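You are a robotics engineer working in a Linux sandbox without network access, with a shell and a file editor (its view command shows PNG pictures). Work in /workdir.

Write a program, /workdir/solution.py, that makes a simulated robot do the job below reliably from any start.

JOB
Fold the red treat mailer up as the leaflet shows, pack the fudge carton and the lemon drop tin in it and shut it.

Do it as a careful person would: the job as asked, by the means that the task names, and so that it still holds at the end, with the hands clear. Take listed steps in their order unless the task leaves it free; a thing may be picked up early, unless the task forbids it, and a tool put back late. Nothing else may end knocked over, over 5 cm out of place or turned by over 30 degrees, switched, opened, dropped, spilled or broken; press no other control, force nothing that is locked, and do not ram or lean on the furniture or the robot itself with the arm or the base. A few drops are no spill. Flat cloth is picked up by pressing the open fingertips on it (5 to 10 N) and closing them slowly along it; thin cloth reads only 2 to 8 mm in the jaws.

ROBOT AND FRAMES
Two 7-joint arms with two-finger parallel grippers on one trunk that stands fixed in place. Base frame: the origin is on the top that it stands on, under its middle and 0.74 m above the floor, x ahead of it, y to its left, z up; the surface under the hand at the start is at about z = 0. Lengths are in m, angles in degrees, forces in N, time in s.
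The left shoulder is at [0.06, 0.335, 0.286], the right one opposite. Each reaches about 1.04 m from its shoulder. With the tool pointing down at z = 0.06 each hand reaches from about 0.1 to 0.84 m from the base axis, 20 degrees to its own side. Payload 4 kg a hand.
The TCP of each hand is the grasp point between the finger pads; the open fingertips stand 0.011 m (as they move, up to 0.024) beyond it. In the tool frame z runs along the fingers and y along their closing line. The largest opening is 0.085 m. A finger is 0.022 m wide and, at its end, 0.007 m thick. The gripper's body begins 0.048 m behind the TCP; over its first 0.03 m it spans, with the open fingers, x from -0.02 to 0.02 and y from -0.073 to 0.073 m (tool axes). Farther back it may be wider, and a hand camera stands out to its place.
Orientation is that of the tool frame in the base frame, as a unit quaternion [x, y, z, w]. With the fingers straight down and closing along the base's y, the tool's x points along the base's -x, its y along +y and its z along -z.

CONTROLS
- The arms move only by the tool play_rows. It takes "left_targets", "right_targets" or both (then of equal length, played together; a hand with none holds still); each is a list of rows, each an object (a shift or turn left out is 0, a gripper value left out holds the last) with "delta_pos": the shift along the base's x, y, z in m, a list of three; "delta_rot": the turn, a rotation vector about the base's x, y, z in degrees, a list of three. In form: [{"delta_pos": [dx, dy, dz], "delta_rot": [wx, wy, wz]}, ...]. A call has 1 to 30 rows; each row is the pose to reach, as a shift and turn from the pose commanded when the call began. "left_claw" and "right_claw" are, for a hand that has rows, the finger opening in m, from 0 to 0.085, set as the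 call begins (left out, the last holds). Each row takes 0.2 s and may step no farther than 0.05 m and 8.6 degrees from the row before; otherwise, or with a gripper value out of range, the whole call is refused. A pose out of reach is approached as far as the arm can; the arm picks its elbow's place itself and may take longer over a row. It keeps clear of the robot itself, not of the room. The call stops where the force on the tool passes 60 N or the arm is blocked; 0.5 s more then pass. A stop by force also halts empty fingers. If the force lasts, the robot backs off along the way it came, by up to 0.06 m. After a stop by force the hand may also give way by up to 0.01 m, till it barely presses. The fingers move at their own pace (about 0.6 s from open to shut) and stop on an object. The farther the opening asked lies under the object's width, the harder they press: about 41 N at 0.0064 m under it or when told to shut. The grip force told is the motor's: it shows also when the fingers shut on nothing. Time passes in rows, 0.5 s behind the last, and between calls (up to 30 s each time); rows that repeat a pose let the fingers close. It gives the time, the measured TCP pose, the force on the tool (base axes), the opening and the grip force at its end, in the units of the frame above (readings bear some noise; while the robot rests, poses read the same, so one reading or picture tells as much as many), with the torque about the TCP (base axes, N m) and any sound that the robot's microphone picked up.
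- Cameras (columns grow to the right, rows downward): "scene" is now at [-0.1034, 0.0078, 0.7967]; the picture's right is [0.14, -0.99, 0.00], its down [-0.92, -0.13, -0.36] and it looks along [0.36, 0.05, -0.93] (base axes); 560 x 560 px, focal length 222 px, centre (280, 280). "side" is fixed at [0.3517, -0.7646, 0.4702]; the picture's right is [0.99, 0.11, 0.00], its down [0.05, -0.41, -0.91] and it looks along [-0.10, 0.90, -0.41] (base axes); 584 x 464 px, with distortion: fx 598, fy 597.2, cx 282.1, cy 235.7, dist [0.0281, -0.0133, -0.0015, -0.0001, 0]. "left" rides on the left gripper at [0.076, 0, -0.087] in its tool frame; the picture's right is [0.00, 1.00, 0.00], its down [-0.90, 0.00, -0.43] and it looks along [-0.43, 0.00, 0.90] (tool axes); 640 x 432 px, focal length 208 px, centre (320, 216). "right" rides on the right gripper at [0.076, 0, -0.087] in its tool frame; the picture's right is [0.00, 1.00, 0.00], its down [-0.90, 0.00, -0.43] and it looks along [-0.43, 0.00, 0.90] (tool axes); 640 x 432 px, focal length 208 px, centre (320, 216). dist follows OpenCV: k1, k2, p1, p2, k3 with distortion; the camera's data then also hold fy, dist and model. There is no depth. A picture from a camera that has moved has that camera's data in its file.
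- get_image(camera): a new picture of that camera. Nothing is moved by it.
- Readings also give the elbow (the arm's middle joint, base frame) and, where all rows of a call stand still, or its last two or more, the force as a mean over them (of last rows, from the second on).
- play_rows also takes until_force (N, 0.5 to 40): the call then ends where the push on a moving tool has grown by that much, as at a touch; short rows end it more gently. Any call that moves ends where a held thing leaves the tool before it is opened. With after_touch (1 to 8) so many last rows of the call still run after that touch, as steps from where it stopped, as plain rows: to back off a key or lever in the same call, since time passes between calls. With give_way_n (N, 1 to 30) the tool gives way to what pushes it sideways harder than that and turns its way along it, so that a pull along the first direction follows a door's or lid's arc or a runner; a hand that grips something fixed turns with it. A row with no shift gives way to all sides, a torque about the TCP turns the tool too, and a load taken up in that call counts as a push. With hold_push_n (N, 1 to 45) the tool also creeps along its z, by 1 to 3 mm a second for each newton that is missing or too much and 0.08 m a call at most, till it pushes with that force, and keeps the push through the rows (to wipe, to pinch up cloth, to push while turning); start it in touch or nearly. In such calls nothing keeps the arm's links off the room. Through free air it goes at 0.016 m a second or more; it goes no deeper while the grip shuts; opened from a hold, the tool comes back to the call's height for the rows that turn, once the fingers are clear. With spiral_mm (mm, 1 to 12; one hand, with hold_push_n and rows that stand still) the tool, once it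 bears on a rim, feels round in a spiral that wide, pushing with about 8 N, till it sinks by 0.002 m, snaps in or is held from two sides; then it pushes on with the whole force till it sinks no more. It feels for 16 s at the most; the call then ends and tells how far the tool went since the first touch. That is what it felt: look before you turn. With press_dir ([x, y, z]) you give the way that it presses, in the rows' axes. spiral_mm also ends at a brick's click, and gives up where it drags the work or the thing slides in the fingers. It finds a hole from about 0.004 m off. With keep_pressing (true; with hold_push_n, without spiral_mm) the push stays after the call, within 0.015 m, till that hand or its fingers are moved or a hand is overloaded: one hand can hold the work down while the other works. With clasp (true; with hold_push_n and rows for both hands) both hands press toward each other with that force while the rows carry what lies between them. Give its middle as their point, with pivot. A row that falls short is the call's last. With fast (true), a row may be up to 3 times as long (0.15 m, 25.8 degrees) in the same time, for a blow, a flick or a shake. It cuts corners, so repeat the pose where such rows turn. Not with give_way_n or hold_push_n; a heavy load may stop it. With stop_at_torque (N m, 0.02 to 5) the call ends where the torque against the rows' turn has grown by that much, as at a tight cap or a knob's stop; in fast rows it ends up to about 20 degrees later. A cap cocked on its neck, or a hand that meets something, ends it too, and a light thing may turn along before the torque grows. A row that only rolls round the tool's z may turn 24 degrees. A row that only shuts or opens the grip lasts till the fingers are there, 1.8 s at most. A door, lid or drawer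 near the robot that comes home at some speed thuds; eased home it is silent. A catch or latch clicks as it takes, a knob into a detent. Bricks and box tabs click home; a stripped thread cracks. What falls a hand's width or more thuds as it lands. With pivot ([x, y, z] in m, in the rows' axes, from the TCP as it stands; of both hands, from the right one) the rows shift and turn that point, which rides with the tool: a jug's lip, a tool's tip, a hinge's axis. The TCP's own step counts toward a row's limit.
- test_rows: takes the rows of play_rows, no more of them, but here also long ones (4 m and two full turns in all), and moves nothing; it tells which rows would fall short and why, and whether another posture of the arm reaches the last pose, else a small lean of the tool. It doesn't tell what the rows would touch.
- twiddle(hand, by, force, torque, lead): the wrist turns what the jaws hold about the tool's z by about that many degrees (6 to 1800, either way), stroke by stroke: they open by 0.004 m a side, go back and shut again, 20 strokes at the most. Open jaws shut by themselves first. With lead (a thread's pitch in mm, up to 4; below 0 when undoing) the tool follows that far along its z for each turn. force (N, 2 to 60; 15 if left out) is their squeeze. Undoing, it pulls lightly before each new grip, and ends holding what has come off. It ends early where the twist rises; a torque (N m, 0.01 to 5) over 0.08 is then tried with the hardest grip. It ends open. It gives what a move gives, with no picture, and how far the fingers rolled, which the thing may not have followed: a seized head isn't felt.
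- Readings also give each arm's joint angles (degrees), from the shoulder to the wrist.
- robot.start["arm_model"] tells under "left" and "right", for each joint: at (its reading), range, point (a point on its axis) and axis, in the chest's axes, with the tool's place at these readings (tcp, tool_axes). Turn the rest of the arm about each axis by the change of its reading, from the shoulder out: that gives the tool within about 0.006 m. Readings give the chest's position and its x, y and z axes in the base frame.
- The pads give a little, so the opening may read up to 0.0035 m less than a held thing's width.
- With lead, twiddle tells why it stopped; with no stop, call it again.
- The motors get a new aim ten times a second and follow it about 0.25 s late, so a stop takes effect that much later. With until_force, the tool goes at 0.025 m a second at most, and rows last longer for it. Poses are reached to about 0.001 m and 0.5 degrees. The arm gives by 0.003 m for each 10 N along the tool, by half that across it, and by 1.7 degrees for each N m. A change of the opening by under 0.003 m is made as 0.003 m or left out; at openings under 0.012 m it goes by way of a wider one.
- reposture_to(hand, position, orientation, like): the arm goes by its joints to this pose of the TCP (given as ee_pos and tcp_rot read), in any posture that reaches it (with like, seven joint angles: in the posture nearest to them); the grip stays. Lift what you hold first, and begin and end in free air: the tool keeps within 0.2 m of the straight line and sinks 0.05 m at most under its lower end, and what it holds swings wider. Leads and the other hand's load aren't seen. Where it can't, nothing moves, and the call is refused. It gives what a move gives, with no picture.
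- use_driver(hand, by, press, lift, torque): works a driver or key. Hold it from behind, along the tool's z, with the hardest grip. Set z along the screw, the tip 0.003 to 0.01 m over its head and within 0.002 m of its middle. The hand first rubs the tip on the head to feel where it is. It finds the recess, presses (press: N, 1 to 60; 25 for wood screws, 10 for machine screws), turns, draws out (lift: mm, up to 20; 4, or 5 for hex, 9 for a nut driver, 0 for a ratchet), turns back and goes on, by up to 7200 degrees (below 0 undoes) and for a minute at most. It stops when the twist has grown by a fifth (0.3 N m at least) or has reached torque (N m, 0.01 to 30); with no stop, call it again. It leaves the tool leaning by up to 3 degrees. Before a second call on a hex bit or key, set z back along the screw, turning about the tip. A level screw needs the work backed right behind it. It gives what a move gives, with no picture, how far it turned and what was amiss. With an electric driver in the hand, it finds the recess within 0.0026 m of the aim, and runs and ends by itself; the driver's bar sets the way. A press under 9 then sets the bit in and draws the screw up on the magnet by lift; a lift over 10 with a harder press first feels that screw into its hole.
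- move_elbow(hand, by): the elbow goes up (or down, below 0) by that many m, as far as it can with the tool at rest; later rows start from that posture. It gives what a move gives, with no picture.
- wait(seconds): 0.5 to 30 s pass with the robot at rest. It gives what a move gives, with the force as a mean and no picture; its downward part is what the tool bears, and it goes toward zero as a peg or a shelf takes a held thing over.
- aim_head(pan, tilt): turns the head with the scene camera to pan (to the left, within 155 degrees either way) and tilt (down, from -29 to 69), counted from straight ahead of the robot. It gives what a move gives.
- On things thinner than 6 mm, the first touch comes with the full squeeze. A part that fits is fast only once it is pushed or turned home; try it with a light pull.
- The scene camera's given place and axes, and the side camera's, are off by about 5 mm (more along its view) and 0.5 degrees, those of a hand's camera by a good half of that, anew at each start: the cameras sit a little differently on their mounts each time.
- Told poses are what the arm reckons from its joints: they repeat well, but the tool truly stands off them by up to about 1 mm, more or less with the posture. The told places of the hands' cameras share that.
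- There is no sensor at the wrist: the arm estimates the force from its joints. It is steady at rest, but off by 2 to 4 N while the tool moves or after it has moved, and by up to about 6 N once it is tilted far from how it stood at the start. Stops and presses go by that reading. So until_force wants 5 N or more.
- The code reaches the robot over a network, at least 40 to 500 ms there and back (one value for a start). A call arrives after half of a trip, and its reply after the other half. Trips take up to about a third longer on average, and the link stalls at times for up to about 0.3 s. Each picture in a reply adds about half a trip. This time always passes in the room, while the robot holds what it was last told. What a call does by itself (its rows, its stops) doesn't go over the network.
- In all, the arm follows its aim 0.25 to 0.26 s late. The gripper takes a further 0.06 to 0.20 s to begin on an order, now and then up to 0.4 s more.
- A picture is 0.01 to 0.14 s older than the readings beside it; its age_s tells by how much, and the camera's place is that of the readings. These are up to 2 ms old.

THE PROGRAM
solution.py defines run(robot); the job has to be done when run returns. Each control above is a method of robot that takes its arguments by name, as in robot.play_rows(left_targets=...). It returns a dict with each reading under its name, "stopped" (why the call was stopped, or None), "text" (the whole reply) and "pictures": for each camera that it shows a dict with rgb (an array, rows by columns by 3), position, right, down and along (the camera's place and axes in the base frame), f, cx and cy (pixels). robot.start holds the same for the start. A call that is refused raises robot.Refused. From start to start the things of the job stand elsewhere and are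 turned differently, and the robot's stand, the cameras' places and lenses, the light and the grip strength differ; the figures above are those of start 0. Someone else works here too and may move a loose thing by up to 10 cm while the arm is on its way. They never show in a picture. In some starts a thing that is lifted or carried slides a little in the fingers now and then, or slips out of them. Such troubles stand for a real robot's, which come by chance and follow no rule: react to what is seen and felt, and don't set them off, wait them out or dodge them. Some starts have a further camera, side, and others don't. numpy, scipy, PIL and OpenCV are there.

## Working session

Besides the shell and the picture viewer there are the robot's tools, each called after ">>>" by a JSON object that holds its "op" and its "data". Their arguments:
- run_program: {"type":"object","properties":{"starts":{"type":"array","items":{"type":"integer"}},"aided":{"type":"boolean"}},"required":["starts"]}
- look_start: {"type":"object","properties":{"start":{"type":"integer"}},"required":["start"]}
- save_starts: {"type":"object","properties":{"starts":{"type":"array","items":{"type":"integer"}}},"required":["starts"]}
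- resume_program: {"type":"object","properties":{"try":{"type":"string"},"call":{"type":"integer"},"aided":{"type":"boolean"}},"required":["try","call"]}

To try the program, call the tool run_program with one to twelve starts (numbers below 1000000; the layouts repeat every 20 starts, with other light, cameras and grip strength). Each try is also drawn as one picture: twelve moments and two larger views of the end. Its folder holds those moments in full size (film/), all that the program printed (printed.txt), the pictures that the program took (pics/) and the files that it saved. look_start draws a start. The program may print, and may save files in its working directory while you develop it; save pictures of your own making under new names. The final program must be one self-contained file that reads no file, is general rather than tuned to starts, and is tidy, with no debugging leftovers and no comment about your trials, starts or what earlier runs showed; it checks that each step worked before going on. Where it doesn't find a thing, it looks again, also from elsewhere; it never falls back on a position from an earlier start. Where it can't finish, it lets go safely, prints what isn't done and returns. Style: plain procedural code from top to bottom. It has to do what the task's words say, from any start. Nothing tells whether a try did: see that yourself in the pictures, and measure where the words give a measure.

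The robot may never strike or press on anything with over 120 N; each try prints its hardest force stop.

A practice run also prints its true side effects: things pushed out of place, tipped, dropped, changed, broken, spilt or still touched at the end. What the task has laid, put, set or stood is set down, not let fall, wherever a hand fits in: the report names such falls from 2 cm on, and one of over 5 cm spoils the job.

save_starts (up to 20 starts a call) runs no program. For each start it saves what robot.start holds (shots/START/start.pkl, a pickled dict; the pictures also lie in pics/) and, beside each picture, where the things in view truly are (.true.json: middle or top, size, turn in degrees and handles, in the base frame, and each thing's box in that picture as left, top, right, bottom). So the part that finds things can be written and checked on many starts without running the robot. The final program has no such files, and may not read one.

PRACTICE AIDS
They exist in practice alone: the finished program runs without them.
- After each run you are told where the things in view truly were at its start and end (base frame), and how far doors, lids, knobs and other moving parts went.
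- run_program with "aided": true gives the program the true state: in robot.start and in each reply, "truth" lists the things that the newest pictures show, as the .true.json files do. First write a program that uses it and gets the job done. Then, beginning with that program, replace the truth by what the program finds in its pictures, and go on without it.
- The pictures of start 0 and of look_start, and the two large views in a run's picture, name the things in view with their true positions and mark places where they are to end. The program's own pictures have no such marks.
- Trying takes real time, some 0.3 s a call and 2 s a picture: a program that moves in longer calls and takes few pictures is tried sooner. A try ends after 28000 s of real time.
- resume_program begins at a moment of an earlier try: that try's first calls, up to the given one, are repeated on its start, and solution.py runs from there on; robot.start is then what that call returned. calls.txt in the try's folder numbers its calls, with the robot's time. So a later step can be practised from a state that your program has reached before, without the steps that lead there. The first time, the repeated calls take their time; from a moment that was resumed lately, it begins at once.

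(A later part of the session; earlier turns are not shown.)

```bash
cd /workdir && ls && cat mk.sh && wc -l dev/*.py && cat dev/p0_core.py dev/p1_arm.py
```

```text
__pycache__
all.png
all.sh
dev
dev_backup_2030
dev_backup_2045
mk.sh
pics
runs
shots
solution.py
start0
summ.py
t.py
t2.py
t3.py
t4.py
t5.py
t6.py
v.png
v1.png
#!/bin/bash
# usage: mk.sh 'body of run'   -> solution.py (dev build)
cd /workdir; (cat dev/p[0-9]_*.py dev/dbg.py; python3 - "$1" <<'P'
import sys,textwrap
print("\ndef run(robot):\n    begin(robot)\n    try:\n"+textwrap.indent(sys.argv[1],' '*8)+"\n    except GiveUp as e:\n        LOOK['GIVEUP']=('side','scene'); note('GIVEUP', str(e)); print('GIVEUP', e)")
P
) > solution.py; python3 -m py_compile solution.py
   78 dev/dbg.py
   31 dev/e1.py
   20 dev/e2.py
   11 dev/e3.py
   13 dev/g.py
   72 dev/lib.py
  201 dev/mock.py
   17 dev/mont.py
   29 dev/ortho.py
  183 dev/p0_core.py
   32 dev/p1_arm.py
  168 dev/p2_see.py
  148 dev/p3_items.py
  109 dev/p4_place.py
  348 dev/p5_fold.py
  130 dev/p6_shut.py
   19 dev/sim.py
   13 dev/top.py
   28 dev/vis.py
 1650 total
import re

import numpy as np
import cv2
from scipy.optimize import least_squares
from scipy.spatial.transform import Rotation

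# ---------------------------------------------------------------- moving the hands
# A hand pose is [x, y, z, turn, lean_x, lean_y] in the base frame: the TCP, the compass direction of the
# camera side of the hand, and how far the wrist leans toward +x and +y.

HANDS = ("left", "right")
TURN_FROM = {"left": -225.0, "right": -135.0}   # the wrist's travel spans a full turn from here
FINGERS_DOWN = Rotation.from_euler("x", 180, degrees=True)
CARD = 3.1
SHOULDERS = {"left": np.array([60.0, 335.0, 286.0]), "right": np.array([60.0, -335.0, 286.0])}

state = {}


class GiveUp(Exception):
    """A step could not be brought about."""


def hand_at(side):
    """The hand that belongs to that side: +1 is the robot's left and the box's +x end."""
    return HANDS[side < 0]


def unit(angle):
    return np.array([np.cos(np.radians(angle)), np.sin(np.radians(angle))])


def turned(points, angle):
    c, s = unit(angle)
    return np.asarray(points, float) @ np.array([[c, s], [-s, c]])


def wrap(angle):
    return (angle + 180.0) % 360.0 - 180.0


def orientation(pose):
    lean = Rotation.from_rotvec([-pose[5], pose[4], 0.0], degrees=True)
    return lean * Rotation.from_euler("z", pose[3], degrees=True) * FINGERS_DOWN


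def tip_length(opening):
    """How far the fingertips stand beyond the TCP."""
    return np.sqrt(57.5 ** 2 - (opening / 2 - 5.7) ** 2) - 33.2


def pose_from(position, rot, near):
    """The pose with this position and orientation whose turn lies nearest to 'near'."""
    tail = rot.apply([0, 0, -1.0])
    lean = tail[:2] / max(np.hypot(*tail[:2]), 1e-9) * np.degrees(np.arccos(np.clip(tail[2], -1, 1)))
    side = (Rotation.from_rotvec([lean[1], -lean[0], 0.0], degrees=True) * rot).apply([1.0, 0, 0])
    return np.r_[position, near + wrap(np.degrees(np.arctan2(side[1], side[0])) - near), lean]


def measured(hand):
    reading = state["reading"]
    roll = reading[hand + "_joint angles"][6] * (-1 if hand == "left" else 1)
    return pose_from(1000 * np.array(reading[hand + "_ee_pos"]), Rotation.from_quat(reading[hand + "_tcp_rot"]),
                     state["pose"][hand][3] if hand in state["pose"] else roll)


def force(hand):
    return np.array(state["reading"][hand + "_force"], float)


def opening(hand):
    return 1000 * state["reading"][hand + "_gripper_width"]


def at(hand, tip, turn, lean=(0, 0), jaws=0.0, nose=(0, 0), frame=None):
    """Pose that puts the fingertips' middle, or the point 'nose' (tool x, y) beside it, at 'tip' of a frame."""
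    x, y, yaw = state["box"] if frame is None else frame
    pose = np.zeros(6)
    pose[3] = TURN_FROM[hand] + (turn + yaw - TURN_FROM[hand]) % 360
    pose[4:] = turned(lean, yaw)
    pose[:3] = np.r_[turned(tip[:2], yaw) + (x, y), tip[2]] - orientation(pose).apply([*nose, tip_length(jaws)])
    return pose


def raised(pose, by):
    return pose + np.array([0, 0, by, 0, 0, 0])


def in_rows(start, way, speed, count=None):
    """Even steps along the waypoints: 'speed' mm a second at the most, and within a row's turn."""
    knots = np.array([start, *way])
    steps = np.diff(knots, axis=0)
    spin = np.hypot(steps[:, 4], steps[:, 5]) + np.abs(steps[:, 3])
    length = np.maximum(np.linalg.norm(steps[:, :3], axis=1) / (0.2 * speed), spin / 8.2)
    if count is None:
        cuts = np.maximum(np.ceil(length - 1e-6), 1).astype(int)
        return [a + step * (i + 1) / n for a, step, n in zip(knots, steps, cuts) for i in range(n)]
    along = np.r_[0, np.cumsum(length + 1e-6)]
    return [np.array([np.interp(t, along, column) for column in knots.T])
            for t in np.linspace(0, along[-1], count + 1)[1:]]


def play(rows, jaws, carrying=False, **options):
    """Play the hands' rows, 30 to a call; False if the robot stopped them."""
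    claws = {hand + "_claw": float(width) / 1000 for hand, width in jaws.items() if width is not None}
    while any(rows.values()):
        targets = {}
        for hand, poses in rows.items():
            start = state["pose"][hand]
            back = orientation(start).inv()
            targets[hand + "_targets"] = [
                {"delta_pos": ((pose[:3] - start[:3]) / 1000).tolist(),
                 "delta_rot": (orientation(pose) * back).as_rotvec(degrees=True).tolist()} for pose in poses[:30]]
            state["pose"][hand] = poses[:30][-1]
        state["reading"] = state["robot"].play_rows(**targets, **claws, **options)
        stopped, claws = state["reading"]["stopped"], {}
        state["clicks"] = state.get("clicks", 0) + ("click" in state["reading"]["text"])
        if not stopped:
            rows = {hand: poses[30:] for hand, poses in rows.items()}
            continue
        # A stop leaves both hands where they stand, without any push.
        wanted, state["pose"] = state["pose"], {hand: measured(hand) for hand in HANDS}
        if carrying or "left the tool" not in stopped:
            return False
        # The robot takes card that both fingers only touched for a load: go on from where it stopped.
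        row = re.search(r"row (\d+)", stopped)
        row = min(int(row.group(1)) if row else 30, len(poses[:30])) - 1
        rest = {hand: rows[hand][row:] if hand in rows else [wanted[hand]] * len(poses[row:]) for hand in HANDS}
        count = max(len(in_rows(state["pose"][hand], rest[hand][:1], 150.0)) for hand in HANDS)
        rows = {hand: in_rows(state["pose"][hand], rest[hand][:1], 150.0, count) + rest[hand][1:] for hand in HANDS}
    return True


def go(hand, way, speed=200.0, jaws=None, pause=0.0, **options):
    """Move one hand along waypoints, then stay there for 'pause' seconds."""
    rows = in_rows(state["pose"][hand], way, speed)
    done = play({hand: rows + rows[-1:] * int(round(pause / 0.2))}, {hand: jaws}, **options)
    if not done and "until_force" not in options:
        raise GiveUp("the %s hand was stopped: %s" % (hand, state["reading"]["stopped"]))
    return done


def fly(ways, speed=220.0, jaws=None):
    """Move one or both hands along waypoints that end in free air, and make sure they got there."""
    rows = {hand: in_rows(state["pose"][hand], way, speed) for hand, way in ways.items()}
    count = max(len(poses) for poses in rows.values())
    if not play({hand: poses + poses[-1:] * (count - len(poses)) for hand, poses in rows.items()}, jaws or {}):
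        raise GiveUp("a hand was stopped on its way: %s" % state["reading"]["stopped"])
    for hand, way in ways.items():
        for attempt in range(3):
            off = measured(hand) - way[-1]
            if np.linalg.norm(off[:3]) < 2.0 and np.abs(off[3:]).max() < 1.5:
                break
            if attempt == 2:
                raise GiveUp("the %s hand does not get to its place" % hand)
            state["pose"][hand] = measured(hand)
            go(hand, way[-1:], 100.0)


def set_jaws(hand, width, pause=0.4):
    go(hand, [state["pose"][hand]], jaws=width, pause=pause)


def over(hand, pose, height):
    """Waypoints up to a height, across, and down to the pose."""
    here = state["pose"][hand]
    up, across = raised(here, max(height - here[2], 0)), raised(pose, max(height - pose[2], 0))
    return [up, across, pose]


def press(hand, pose, newtons=25.0):
    """Lower the fingertips onto the card at this pose until the arm's give bears on it with about that force."""
    before = force(hand)[2]
    depth = 1.5 + 0.3 * newtons
    go(hand, [raised(pose, 3), pose, raised(pose, -depth)], 60.0)
    for attempt in range(3):
        missing = newtons - (force(hand)[2] - before)
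        if missing < 0.25 * newtons:
            return depth
        depth += min(0.3 * missing, 4.0)
        go(hand, [raised(pose, -depth)], 30.0)
    raise GiveUp("the %s hand finds nothing to press on" % hand)
# ---------------------------------------------------------------- keeping the elbows in

def arm_at(hand, joints):
    """TCP, tool orientation and elbow for these joint angles, from the robot's own arm model."""
    model, start = state["arms"][hand], state["reading"]
    rot, shift, elbow = Rotation.from_matrix(np.array(start["chest axes"]).T), np.array(start["chest position"]), None
    for index, (angle, zero, point, axis) in enumerate(zip(joints, model["at"], model["point"], model["axis"])):
        place = rot.apply(point) + shift
        if index == 3:
            elbow = place
        rot = rot * Rotation.from_rotvec(np.array(axis) * (angle - zero), degrees=True)
        shift = place - rot.apply(point)
    tool = rot * Rotation.from_matrix(np.array(model["tool_axes"]).T)
    return 1000 * (rot.apply(model["tcp"]) + shift), tool, 1000 * elbow


def set_elbow(hand, out, pose=None):
    """Swing the elbow until it stands 'out' mm from the robot's middle, and the hand through free air to a pose."""
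    pose = state["pose"][hand] = state["pose"][hand] if pose is None else pose
    goal = orientation(pose)

    def misses(joints):
        tcp, tool, elbow = arm_at(hand, joints)
        return np.r_[tcp - pose[:3], 300 * (tool * goal.inv()).as_rotvec(),
                     0.1 * (elbow[1] - (out if hand == "left" else -out))]
    low, high = np.array(state["arms"][hand]["range"]).T + [[4.0], [-4.0]]
    low[[1, 5]] = 5.0
    fits = [least_squares(misses, (60, 25, 60, 115, -40, 60, roll), bounds=(low, high), max_nfev=25)
            for roll in (-90, 90)]
    joints = min(fits, key=lambda fit: fit.cost).x
    state["reading"] = state["robot"].reposture_to(hand=hand, position=(pose[:3] / 1000).tolist(),
                                                   orientation=goal.as_quat().tolist(), like=joints.tolist())
```

```bash
cd /workdir && cat dev/p2_see.py dev/p3_items.py
```

```text
# ---------------------------------------------------------------- the shapes of the things
# The mailer's frame has its origin in the middle of the floor panel, x along the long side and y toward the lid.

def rim(corners):
    """Points all round an outline, 8 mm apart at the most."""
    corners = np.array(corners, float)
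    return np.vstack([np.linspace(a, b, int(np.linalg.norm(b - a) / 8) + 1, endpoint=False)
                      for a, b in zip(corners, np.roll(corners, -1, 0))])


def rectangle(x0, x1, y0, y1):
    return rim([(x0, y0), (x1, y0), (x1, y1), (x0, y1)])


EAR = rim([(90, 54), (133, 54), (137, 58), (137, 91), (114, 105.5), (90, 107)])
WING = rim([(82, 112), (92, 113.5), (103, 119), (116, 132), (131, 154), (131, 185), (82, 202)])
TUCK = rim([(-77, 209.1), (77, 209.1), (77, 245), (71, 256), (60, 261), (-60, 261), (-71, 256), (-77, 245)])
INNER = rim([(158, -48.5), (213.8, -45.5), (213.8, 45.5), (158, 48.5)])
# Each panel: the one it hangs on, its outline in the flat blank, and its crease's distance and direction.
PANELS = {"floor": (None, rectangle(-93.3, 93.3, -51.4, 51.4), 0.0, 0),
          "front": ("floor", rectangle(-90, 90, -109.4, -51.4), 51.4, -90),
          "back": ("floor", rectangle(-90, 90, 51.4, 109.4), 51.4, 90),
          "lid": ("back", rectangle(-82, 82, 109.4, 209.1), 109.4, 90),
          "tuck": ("lid", TUCK, 209.1, 90)}
PANELS.update({name + mark: (parent.replace("*", mark), outline * (end, 1), crease, 90 - 90 * end)
               for end, mark in ((1, "+"), (-1, "-")) for name, parent, outline, crease in (
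                   ("front ear", "front", EAR * (1, -1), 90.0), ("back ear", "back", EAR, 90.0),
                   ("wing", "lid", WING, 82.0), ("outer", "floor", rectangle(93.3, 151.3, -53, 53), 93.3),
                   ("top", "outer*", rectangle(151.3, 158, -49, 49), 151.3), ("inner", "top*", INNER, 158.0))})
CIRCLE = unit(np.arange(0, 360, 10)).T
# Each item's outline and the heights of its faces; the ring is the line printed on the tin's lid.
ITEMS = {"carton": (rectangle(-47.5, 47.5, -21, 21), (0, 18)), "tin": (25.5 * CIRCLE, (0, 17)),
         "ring": (18.8 * CIRCLE, (17,))}
# Mixes of red, green and blue in which each thing stands out from the table and from the others.
TINTS = {"mailer": (1.0, -1.3, 0.0), "carton": (-0.78, 0.0, 1.0), "tin": (0.0, 1.0, -2.0), "ring": (0.7, 0.7, 0.0)}


def sheets(thing, pose, folds):
    """The thing at this pose as flat outlines in the base frame, each with its normal."""
    spin, shift = Rotation.from_euler("z", pose[2], degrees=True).as_matrix(), np.r_[pose[:2], CARD / 2]
    if thing in ITEMS:
        outline, heights = ITEMS[thing]
        return [(outline @ spin.T[:2] + shift + (0, 0, z - CARD), spin[:, 2]) for z in heights]
    frames = {None: (spin, shift)}
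    for name, (parent, outline, crease, way) in PANELS.items():
        spin, shift = frames[parent]
        hinge = np.r_[crease * unit(way), 0.0]
        folded = spin @ cv2.Rodrigues(np.r_[unit(way - 90), 0.0] * np.radians(folds.get(name, 0.0)))[0]
        frames[name] = folded, shift + (spin - folded) @ hinge
    return [(panel[1] @ frames[name][0].T[:2] + frames[name][1], frames[name][0][:, 2])
            for name, panel in PANELS.items()]


# ---------------------------------------------------------------- seeing

def as_view(camera, picture):
    return {"camera": camera, "rgb": picture["rgb"].astype(np.float32), "place": 1000 * np.array(picture["position"]),
            "axes": np.array([picture["right"], picture["down"], picture["along"]]), "f": picture["f"],
            "centre": np.array([picture["cx"], picture["cy"]]) - 0.5}


def look(*cameras):
    return [as_view(camera, state["robot"].get_image(camera=camera)["pictures"][camera]) for camera in cameras]


def project(view, points):
    """Pixels of base frame points, allowing for how the camera really sits on its mount."""
    mount = state["mounts"][view["camera"]]
    local = (points - view["place"]) @ view["axes"].T
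    local = local + mount[:3] + np.cross(np.radians(mount[3:]), local)
    return view["centre"] + view["f"] * local[..., :2] / np.maximum(local[..., 2:], 10.0)


def sample(image, pixels, outside=0.0):
    return cv2.remap(image, pixels.astype(np.float32), None, cv2.INTER_LINEAR, borderValue=outside)


def faces(view, shape):
    """The outlines of a shape's faces that are turned toward the camera."""
    return [points + CARD / 2 * normal * np.sign(normal @ (view["place"] - points[0])) for points, normal in shape]


def silhouette(size, outlines):
    mask = np.zeros(size, np.uint8)
    for outline in outlines:
        cv2.fillPoly(mask, [np.round(16 * outline).astype(np.int32)], 1, shift=4)
    return mask


def colour_map(thing, view):
    """From 0 to 1, how much each pixel has the thing's colour."""
    return np.clip(view["rgb"] @ np.float32(TINTS[thing]) / (view["rgb"].max(2) + 20) / 0.3, 0, 1)


def search(thing, view, around, reach, turns, folds):
    """The pose within reach of 'around' where the thing's silhouette best covers its colour, and how well."""
    step, shape = 2.5, sheets(thing, (0, 0, 0), folds)
    points = np.vstack([points for points, normal in shape])
    level, half = points[:, 2].mean(), int(np.linalg.norm(points - points * (0, 0, 1) / 2, axis=1).max() / step) + 12
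    span = step * np.arange(-half - int(reach / step), half + int(reach / step) + 1)
    grid = np.dstack(np.meshgrid(around[0] + span, around[1] + span) + (np.full((len(span),) * 2, level),))
    seen, best = sample(colour_map(thing, view), project(view, grid)), (-1.0, around)
    for yaw in around[2] + np.array(turns):
        rays = [points - view["place"] for points in faces(view, sheets(thing, (*around[:2], yaw), folds))]
        flat = [view["place"][:2] + ray[:, :2] / np.minimum(ray[:, 2:], -1) * (level - view["place"][2]) for ray in rays]
        inside = silhouette((2 * half + 1,) * 2, [(outline - around[:2]) / step + half for outline in flat])
        border = cv2.dilate(inside, np.ones((11, 11))) - inside
        scores = cv2.matchTemplate(seen, np.float32(inside / inside.sum() - 2 * border / border.sum()), cv2.TM_CCORR)
        _, score, _, spot = cv2.minMaxLoc(scores)
        best = max(best, (score, np.r_[around[:2] + span[np.array(spot) + half], yaw]), key=lambda pair: pair[0])
    return best[1], best[0]


def edges(thing, view, shape, reach):
    """For the points of a shape's silhouette: which they are, their normals, and where the picture has an edge."""
    outlines = [project(view, points) for points in faces(view, shape)]
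    mask = silhouette(view["rgb"].shape[:2], outlines)
    pixels = np.vstack(outlines)
    normals = np.vstack([turned(np.roll(outline, -1, 0) - np.roll(outline, 1, 0), -90)
                         * np.sign(cv2.contourArea(np.float32(outline), True)) for outline in outlines])
    normals /= np.linalg.norm(normals, axis=1, keepdims=True) + 1e-9
    within, beyond = sample(mask, pixels[:, None] + normals[:, None] * [[-1.5], [2.0]]).T
    offsets = np.arange(-reach - 1, reach + 1.1, 0.5)
    profiles = sample(view["rgb"] @ np.float32(TINTS[thing]), pixels[:, None] + normals[:, None] * offsets[:, None],
                      np.nan)
    chosen = np.flatnonzero((within > beyond) & np.isfinite(profiles).all(1))
    drops = profiles[chosen, :-4] - profiles[chosen, 4:]
    peak = drops.argmax(1)
    weights = np.maximum(drops - 0.7 * drops.max(1, keepdims=True), 1e-6) * (
        np.abs(np.arange(drops.shape[1]) - peak[:, None]) <= 3)
    offset = weights @ offsets[2:-2] / weights.sum(1)
    sharp = (drops.max(1) > 30) & (np.abs(offsets[2:-2][peak]) < reach)
    found = chosen[sharp]
    return found, normals[found], (pixels[found] * normals[found]).sum(1) + offset[sharp], len(chosen)


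def fit(thing, views, pose, folds, loose=(), calibrate=False):
    """Refine a pose, the 'loose' folds and, if asked, the cameras' mounts until the edges match the pictures.

    Gives the pose, the folds and, for each view, the share of the silhouette that lies on an edge.
    """
    cameras = sorted({view["camera"] for view in views}) if calibrate else []
    start = np.r_[pose, [folds.get(name, 0.0) for name in loose], np.zeros(6 * len(cameras))]
    spread = np.r_[30, 30, 15, [10] * len(loose), [1, 1, 1, 0.1, 0.1, 0.1] * len(cameras)]

    def shape_for(values):
        state["mounts"].update(zip(cameras, values[3 + len(loose):].reshape(-1, 6)))
        return sheets(thing, values, {**folds, **dict(zip(loose, values[3:]))})

    def misses(values):
        shape = shape_for(values)
        return [(project(view, np.vstack(faces(view, shape))[found]) * normals).sum(1) - aims
                for view, (found, normals, aims, _) in zip(views, traced)]
    values = start
    for reach in (5, 3, 2.5, 2.5) if thing in ITEMS else (12, 8, 5, 3, 2.5, 2.5):
        shape = shape_for(values)
        traced = [edges(thing, view, shape, reach) for view in views]
        miss = np.concatenate(misses(values))
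        slopes = np.array([np.concatenate(misses(values + 0.01 * step)) - miss for step in np.diag(spread)]).T / 0.01
        change = np.zeros(len(values))
        for scale in (reach, reach / 2, reach / 4, reach / 4):
            weighted = slopes.T / (1 + ((miss + slopes @ change) / scale) ** 2) ** 2
            change = -np.linalg.solve(weighted @ slopes + np.eye(len(values)), weighted @ miss + (values - start) / spread)
        values = values + change * spread
    shares = [np.sum(np.abs(miss) < 1.2) / max(trace[3], 25) for miss, trace in zip(misses(values), traced)]
    return values[:3], {**folds, **dict(zip(loose, values[3:]))}, np.array(shares)


# ---------------------------------------------------------------- finding the things

TABLE_MIDDLE = np.array([330.0, 0.0, 0.0])
TURNS = {"mailer": range(0, 360, 6), "carton": range(0, 180, 9), "tin": (0,)}


def lookout(hand, turn=0.0):
    """A pose from which the hand's camera overlooks the work."""
    side = 1 if hand == "left" else -1
    return np.array([365.0 - 35.0 * unit(turn)[0], side * 150.0, 250.0, -side * turn, 0.0, 0.0])


def survey():
    """Find the flat blank, and from several views of it how the cameras really sit on their mounts."""
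    state["reading"] = state["robot"].aim_head(pan=0, tilt=68)
    for hand in HANDS:
        set_elbow(hand, 275, lookout(hand, 180))
    views = look(*HANDS)
    for turn in (0, 150, 0):
        fly({hand: [lookout(hand, turn)] for hand in HANDS}, jaws=dict.fromkeys(HANDS, 85))
        views = look("scene", *HANDS) + views[-4:][:2]
        guess, _ = search("mailer", views[0], TABLE_MIDDLE, 480, TURNS["mailer"], {})
        state["box"], _, shares = fit("mailer", views, guess, {}, calibrate=True)
        note("survey", shares)
        if np.sort(shares)[1] > 0.65 and turn == 0:
            return views[0]
        views = views[1:]
    raise GiveUp("the flat mailer is not to be seen")


def bare_share(view, side):
    """How much of the table beside the work, on that side of the robot, is bare."""
    def hues(points):
        colours = sample(view["rgb"], project(view, np.c_[points, np.zeros(len(points))])[None])[0] + 1
        return colours[:, 1:] / colours[:, :1]
    table = np.median(hues(state["box"][:2] + turned(245 * CIRCLE + (0, 39), state["box"][2])), axis=0)
    lane = hues(np.array([(x, side * y) for x in range(300, 490, 10) for y in range(270, 360, 10)], float))
    return np.mean((np.abs(lane - table).max(1) < 0.15)[lane[:, 0] > 0.45].tolist() + [True])


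def choose_side(view):
    """The side of the robot where the items will wait, and how far to shift the work away from anything near."""
    if bare_share(view, -1) < 0.4:
        return 1, np.array([30.0, 60.0, 0.0])
    left = sum(find_item(name)[1] for name in WIDTHS) > 100 and bare_share(view, 1) > 0.4
    return 1 if left else -1, np.zeros(3)


def find_item(name):
    """Where an item lies, roughly; if the head's camera does not see it, the hands' cameras are asked."""
    for cameras in (("scene",), HANDS):
        place, score = max((search(name, view, TABLE_MIDDLE, 500, TURNS[name], {}) for view in look(*cameras)),
                           key=lambda found: found[1])
        if score > 0.33:
            note("item", name, place, 100 * score, item_error(name, place))
            return place
    raise GiveUp("the %s is not to be seen" % name)


def item_below(hand, name, around):
    """An item's exact place from the hand that hovers over it, or None if it is not there."""
    views = look(hand)
    place, score = search(name, views[0], around, 110, TURNS[name], {})
    exact, _, shares = fit("ring" if name == "tin" else name, views, place, {})
    note("below", name, 100 * score, 100 * shares, item_error(name, place), item_error(name, exact))
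    return None if score < 0.3 else exact if shares[0] > 0.35 else place


# ---------------------------------------------------------------- picking up the items

WIDTHS = {"carton": 42.0, "tin": 51.0}


def item_pose(hand, name, place, pitch=None):
    """Jaws astride an item on the table, the hand leaning away from its shoulder as far as the arm needs."""
    turn = np.degrees(np.arctan2(*(place[:2] - SHOULDERS[hand][:2])[::-1]))
    if name == "carton":
        turn += wrap(2 * (place[2] - turn)) / 2
    for pitch in range(0, 43, 3) if pitch is None else [pitch]:
        pose = at(hand, (0, 0, 11 * unit(pitch)[1] + 3), turn, pitch * unit(turn), WIDTHS[name], frame=(*place[:2], 0))
        if np.linalg.norm(pose[:3] + orientation(pose).apply([0, 0, -310]) - SHOULDERS[hand]) > 270:
            break
    return pose, pitch


def pick(hand, name):
    """Grip an item where the hand's own camera sees it; gives the hand's pitch."""
    for attempt in range(5):
        place = find_item(name)
        hover, pitch = item_pose(hand, name, place)
        fly({hand: over(hand, raised(hover, 50), 120)}, jaws={hand: 80})
        seen = item_below(hand, name, place)
        if seen is None or np.linalg.norm(seen[:2] - place[:2]) > 25:
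            continue
        pose, pitch = item_pose(hand, name, seen, pitch)
        pose[3] += 360 * round((hover[3] - pose[3]) / 360)
        go(hand, [raised(pose, 22), pose], 100.0)
        set_jaws(hand, 0, 0.6)
        note("picked", opening(hand), pitch)
        if 12 < opening(hand) < WIDTHS[name] + 5:
            return pitch
        set_jaws(hand, 80)
    raise GiveUp("the %s does not come into the fingers" % name)


def carry(hand, way, speed=200.0, **options):
    """Take what the hand holds along waypoints; False if it has slipped out."""
    play({hand: in_rows(state["pose"][hand], way, speed)}, {}, carrying=True, **options)
    return "left the tool" not in (state["reading"]["stopped"] or "") and opening(hand) > 12


def set_down(hand, way, pose):
    """Carry the held item along a way, lower it to a pose until it touches, and let go; False if it slipped out."""
    if not (carry(hand, way + [raised(pose, 12)]) and carry(hand, [raised(pose, -4)], 20.0, until_force=7)):
        return False
    note("lowered", err(hand))
    go(hand, [raised(state["pose"][hand], 2)], 20.0, jaws=opening(hand) + 7, pause=0.4)
    return True


def parking_spot(name, lane, other):
    """A spot in the lane that is clear of the other item and of the blank."""
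    blank = np.vstack([points[:, :2] for points, normal in sheets("mailer", state["box"], {})])
    places = (440, 465, 335, 310) if name == "carton" else (335, 310, 440, 465, 280, 490)
    spots = [np.array([x, lane + np.sign(lane) * out]) for out in (0, 40) for x in places]
    return max(spots, key=lambda spot: min(np.linalg.norm(spot - other) - 92,
                                           np.linalg.norm(spot - blank, axis=1).min() - 55, 0))


def park_items(side):
    """Set the items aside, out of the way of the folding and near the hand that will pack them."""
    hand, lane = hand_at(side), side * 320.0 + 0.7 * state["shift"][1]
    for attempt in range(9):
        places = {name: find_item(name)[:2] for name in WIDTHS}
        astray = [name for name, (x, y) in places.items() if side * (y - lane) < -20 or not 265 < x < 505]
        if not astray:
            return
        name = astray[0]
        if side * places[name][1] < 50:
            fly({hand_at(-side): [np.array([370.0, places[name][1] - 210 * side, 330.0, 0.0, 0.0, 0.0])]})
        spot = parking_spot(name, lane, places["tin" if name == "carton" else "carton"])
        pitch = pick(hand, name)
        pose, _ = item_pose(hand, name, np.r_[spot, 0.0], pitch)
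        set_down(hand, over(hand, pose, pose[2] + 28)[:2], pose)
        fly({hand: [raised(state["pose"][hand], 100)]})
    raise GiveUp("the items cannot be set aside")
```

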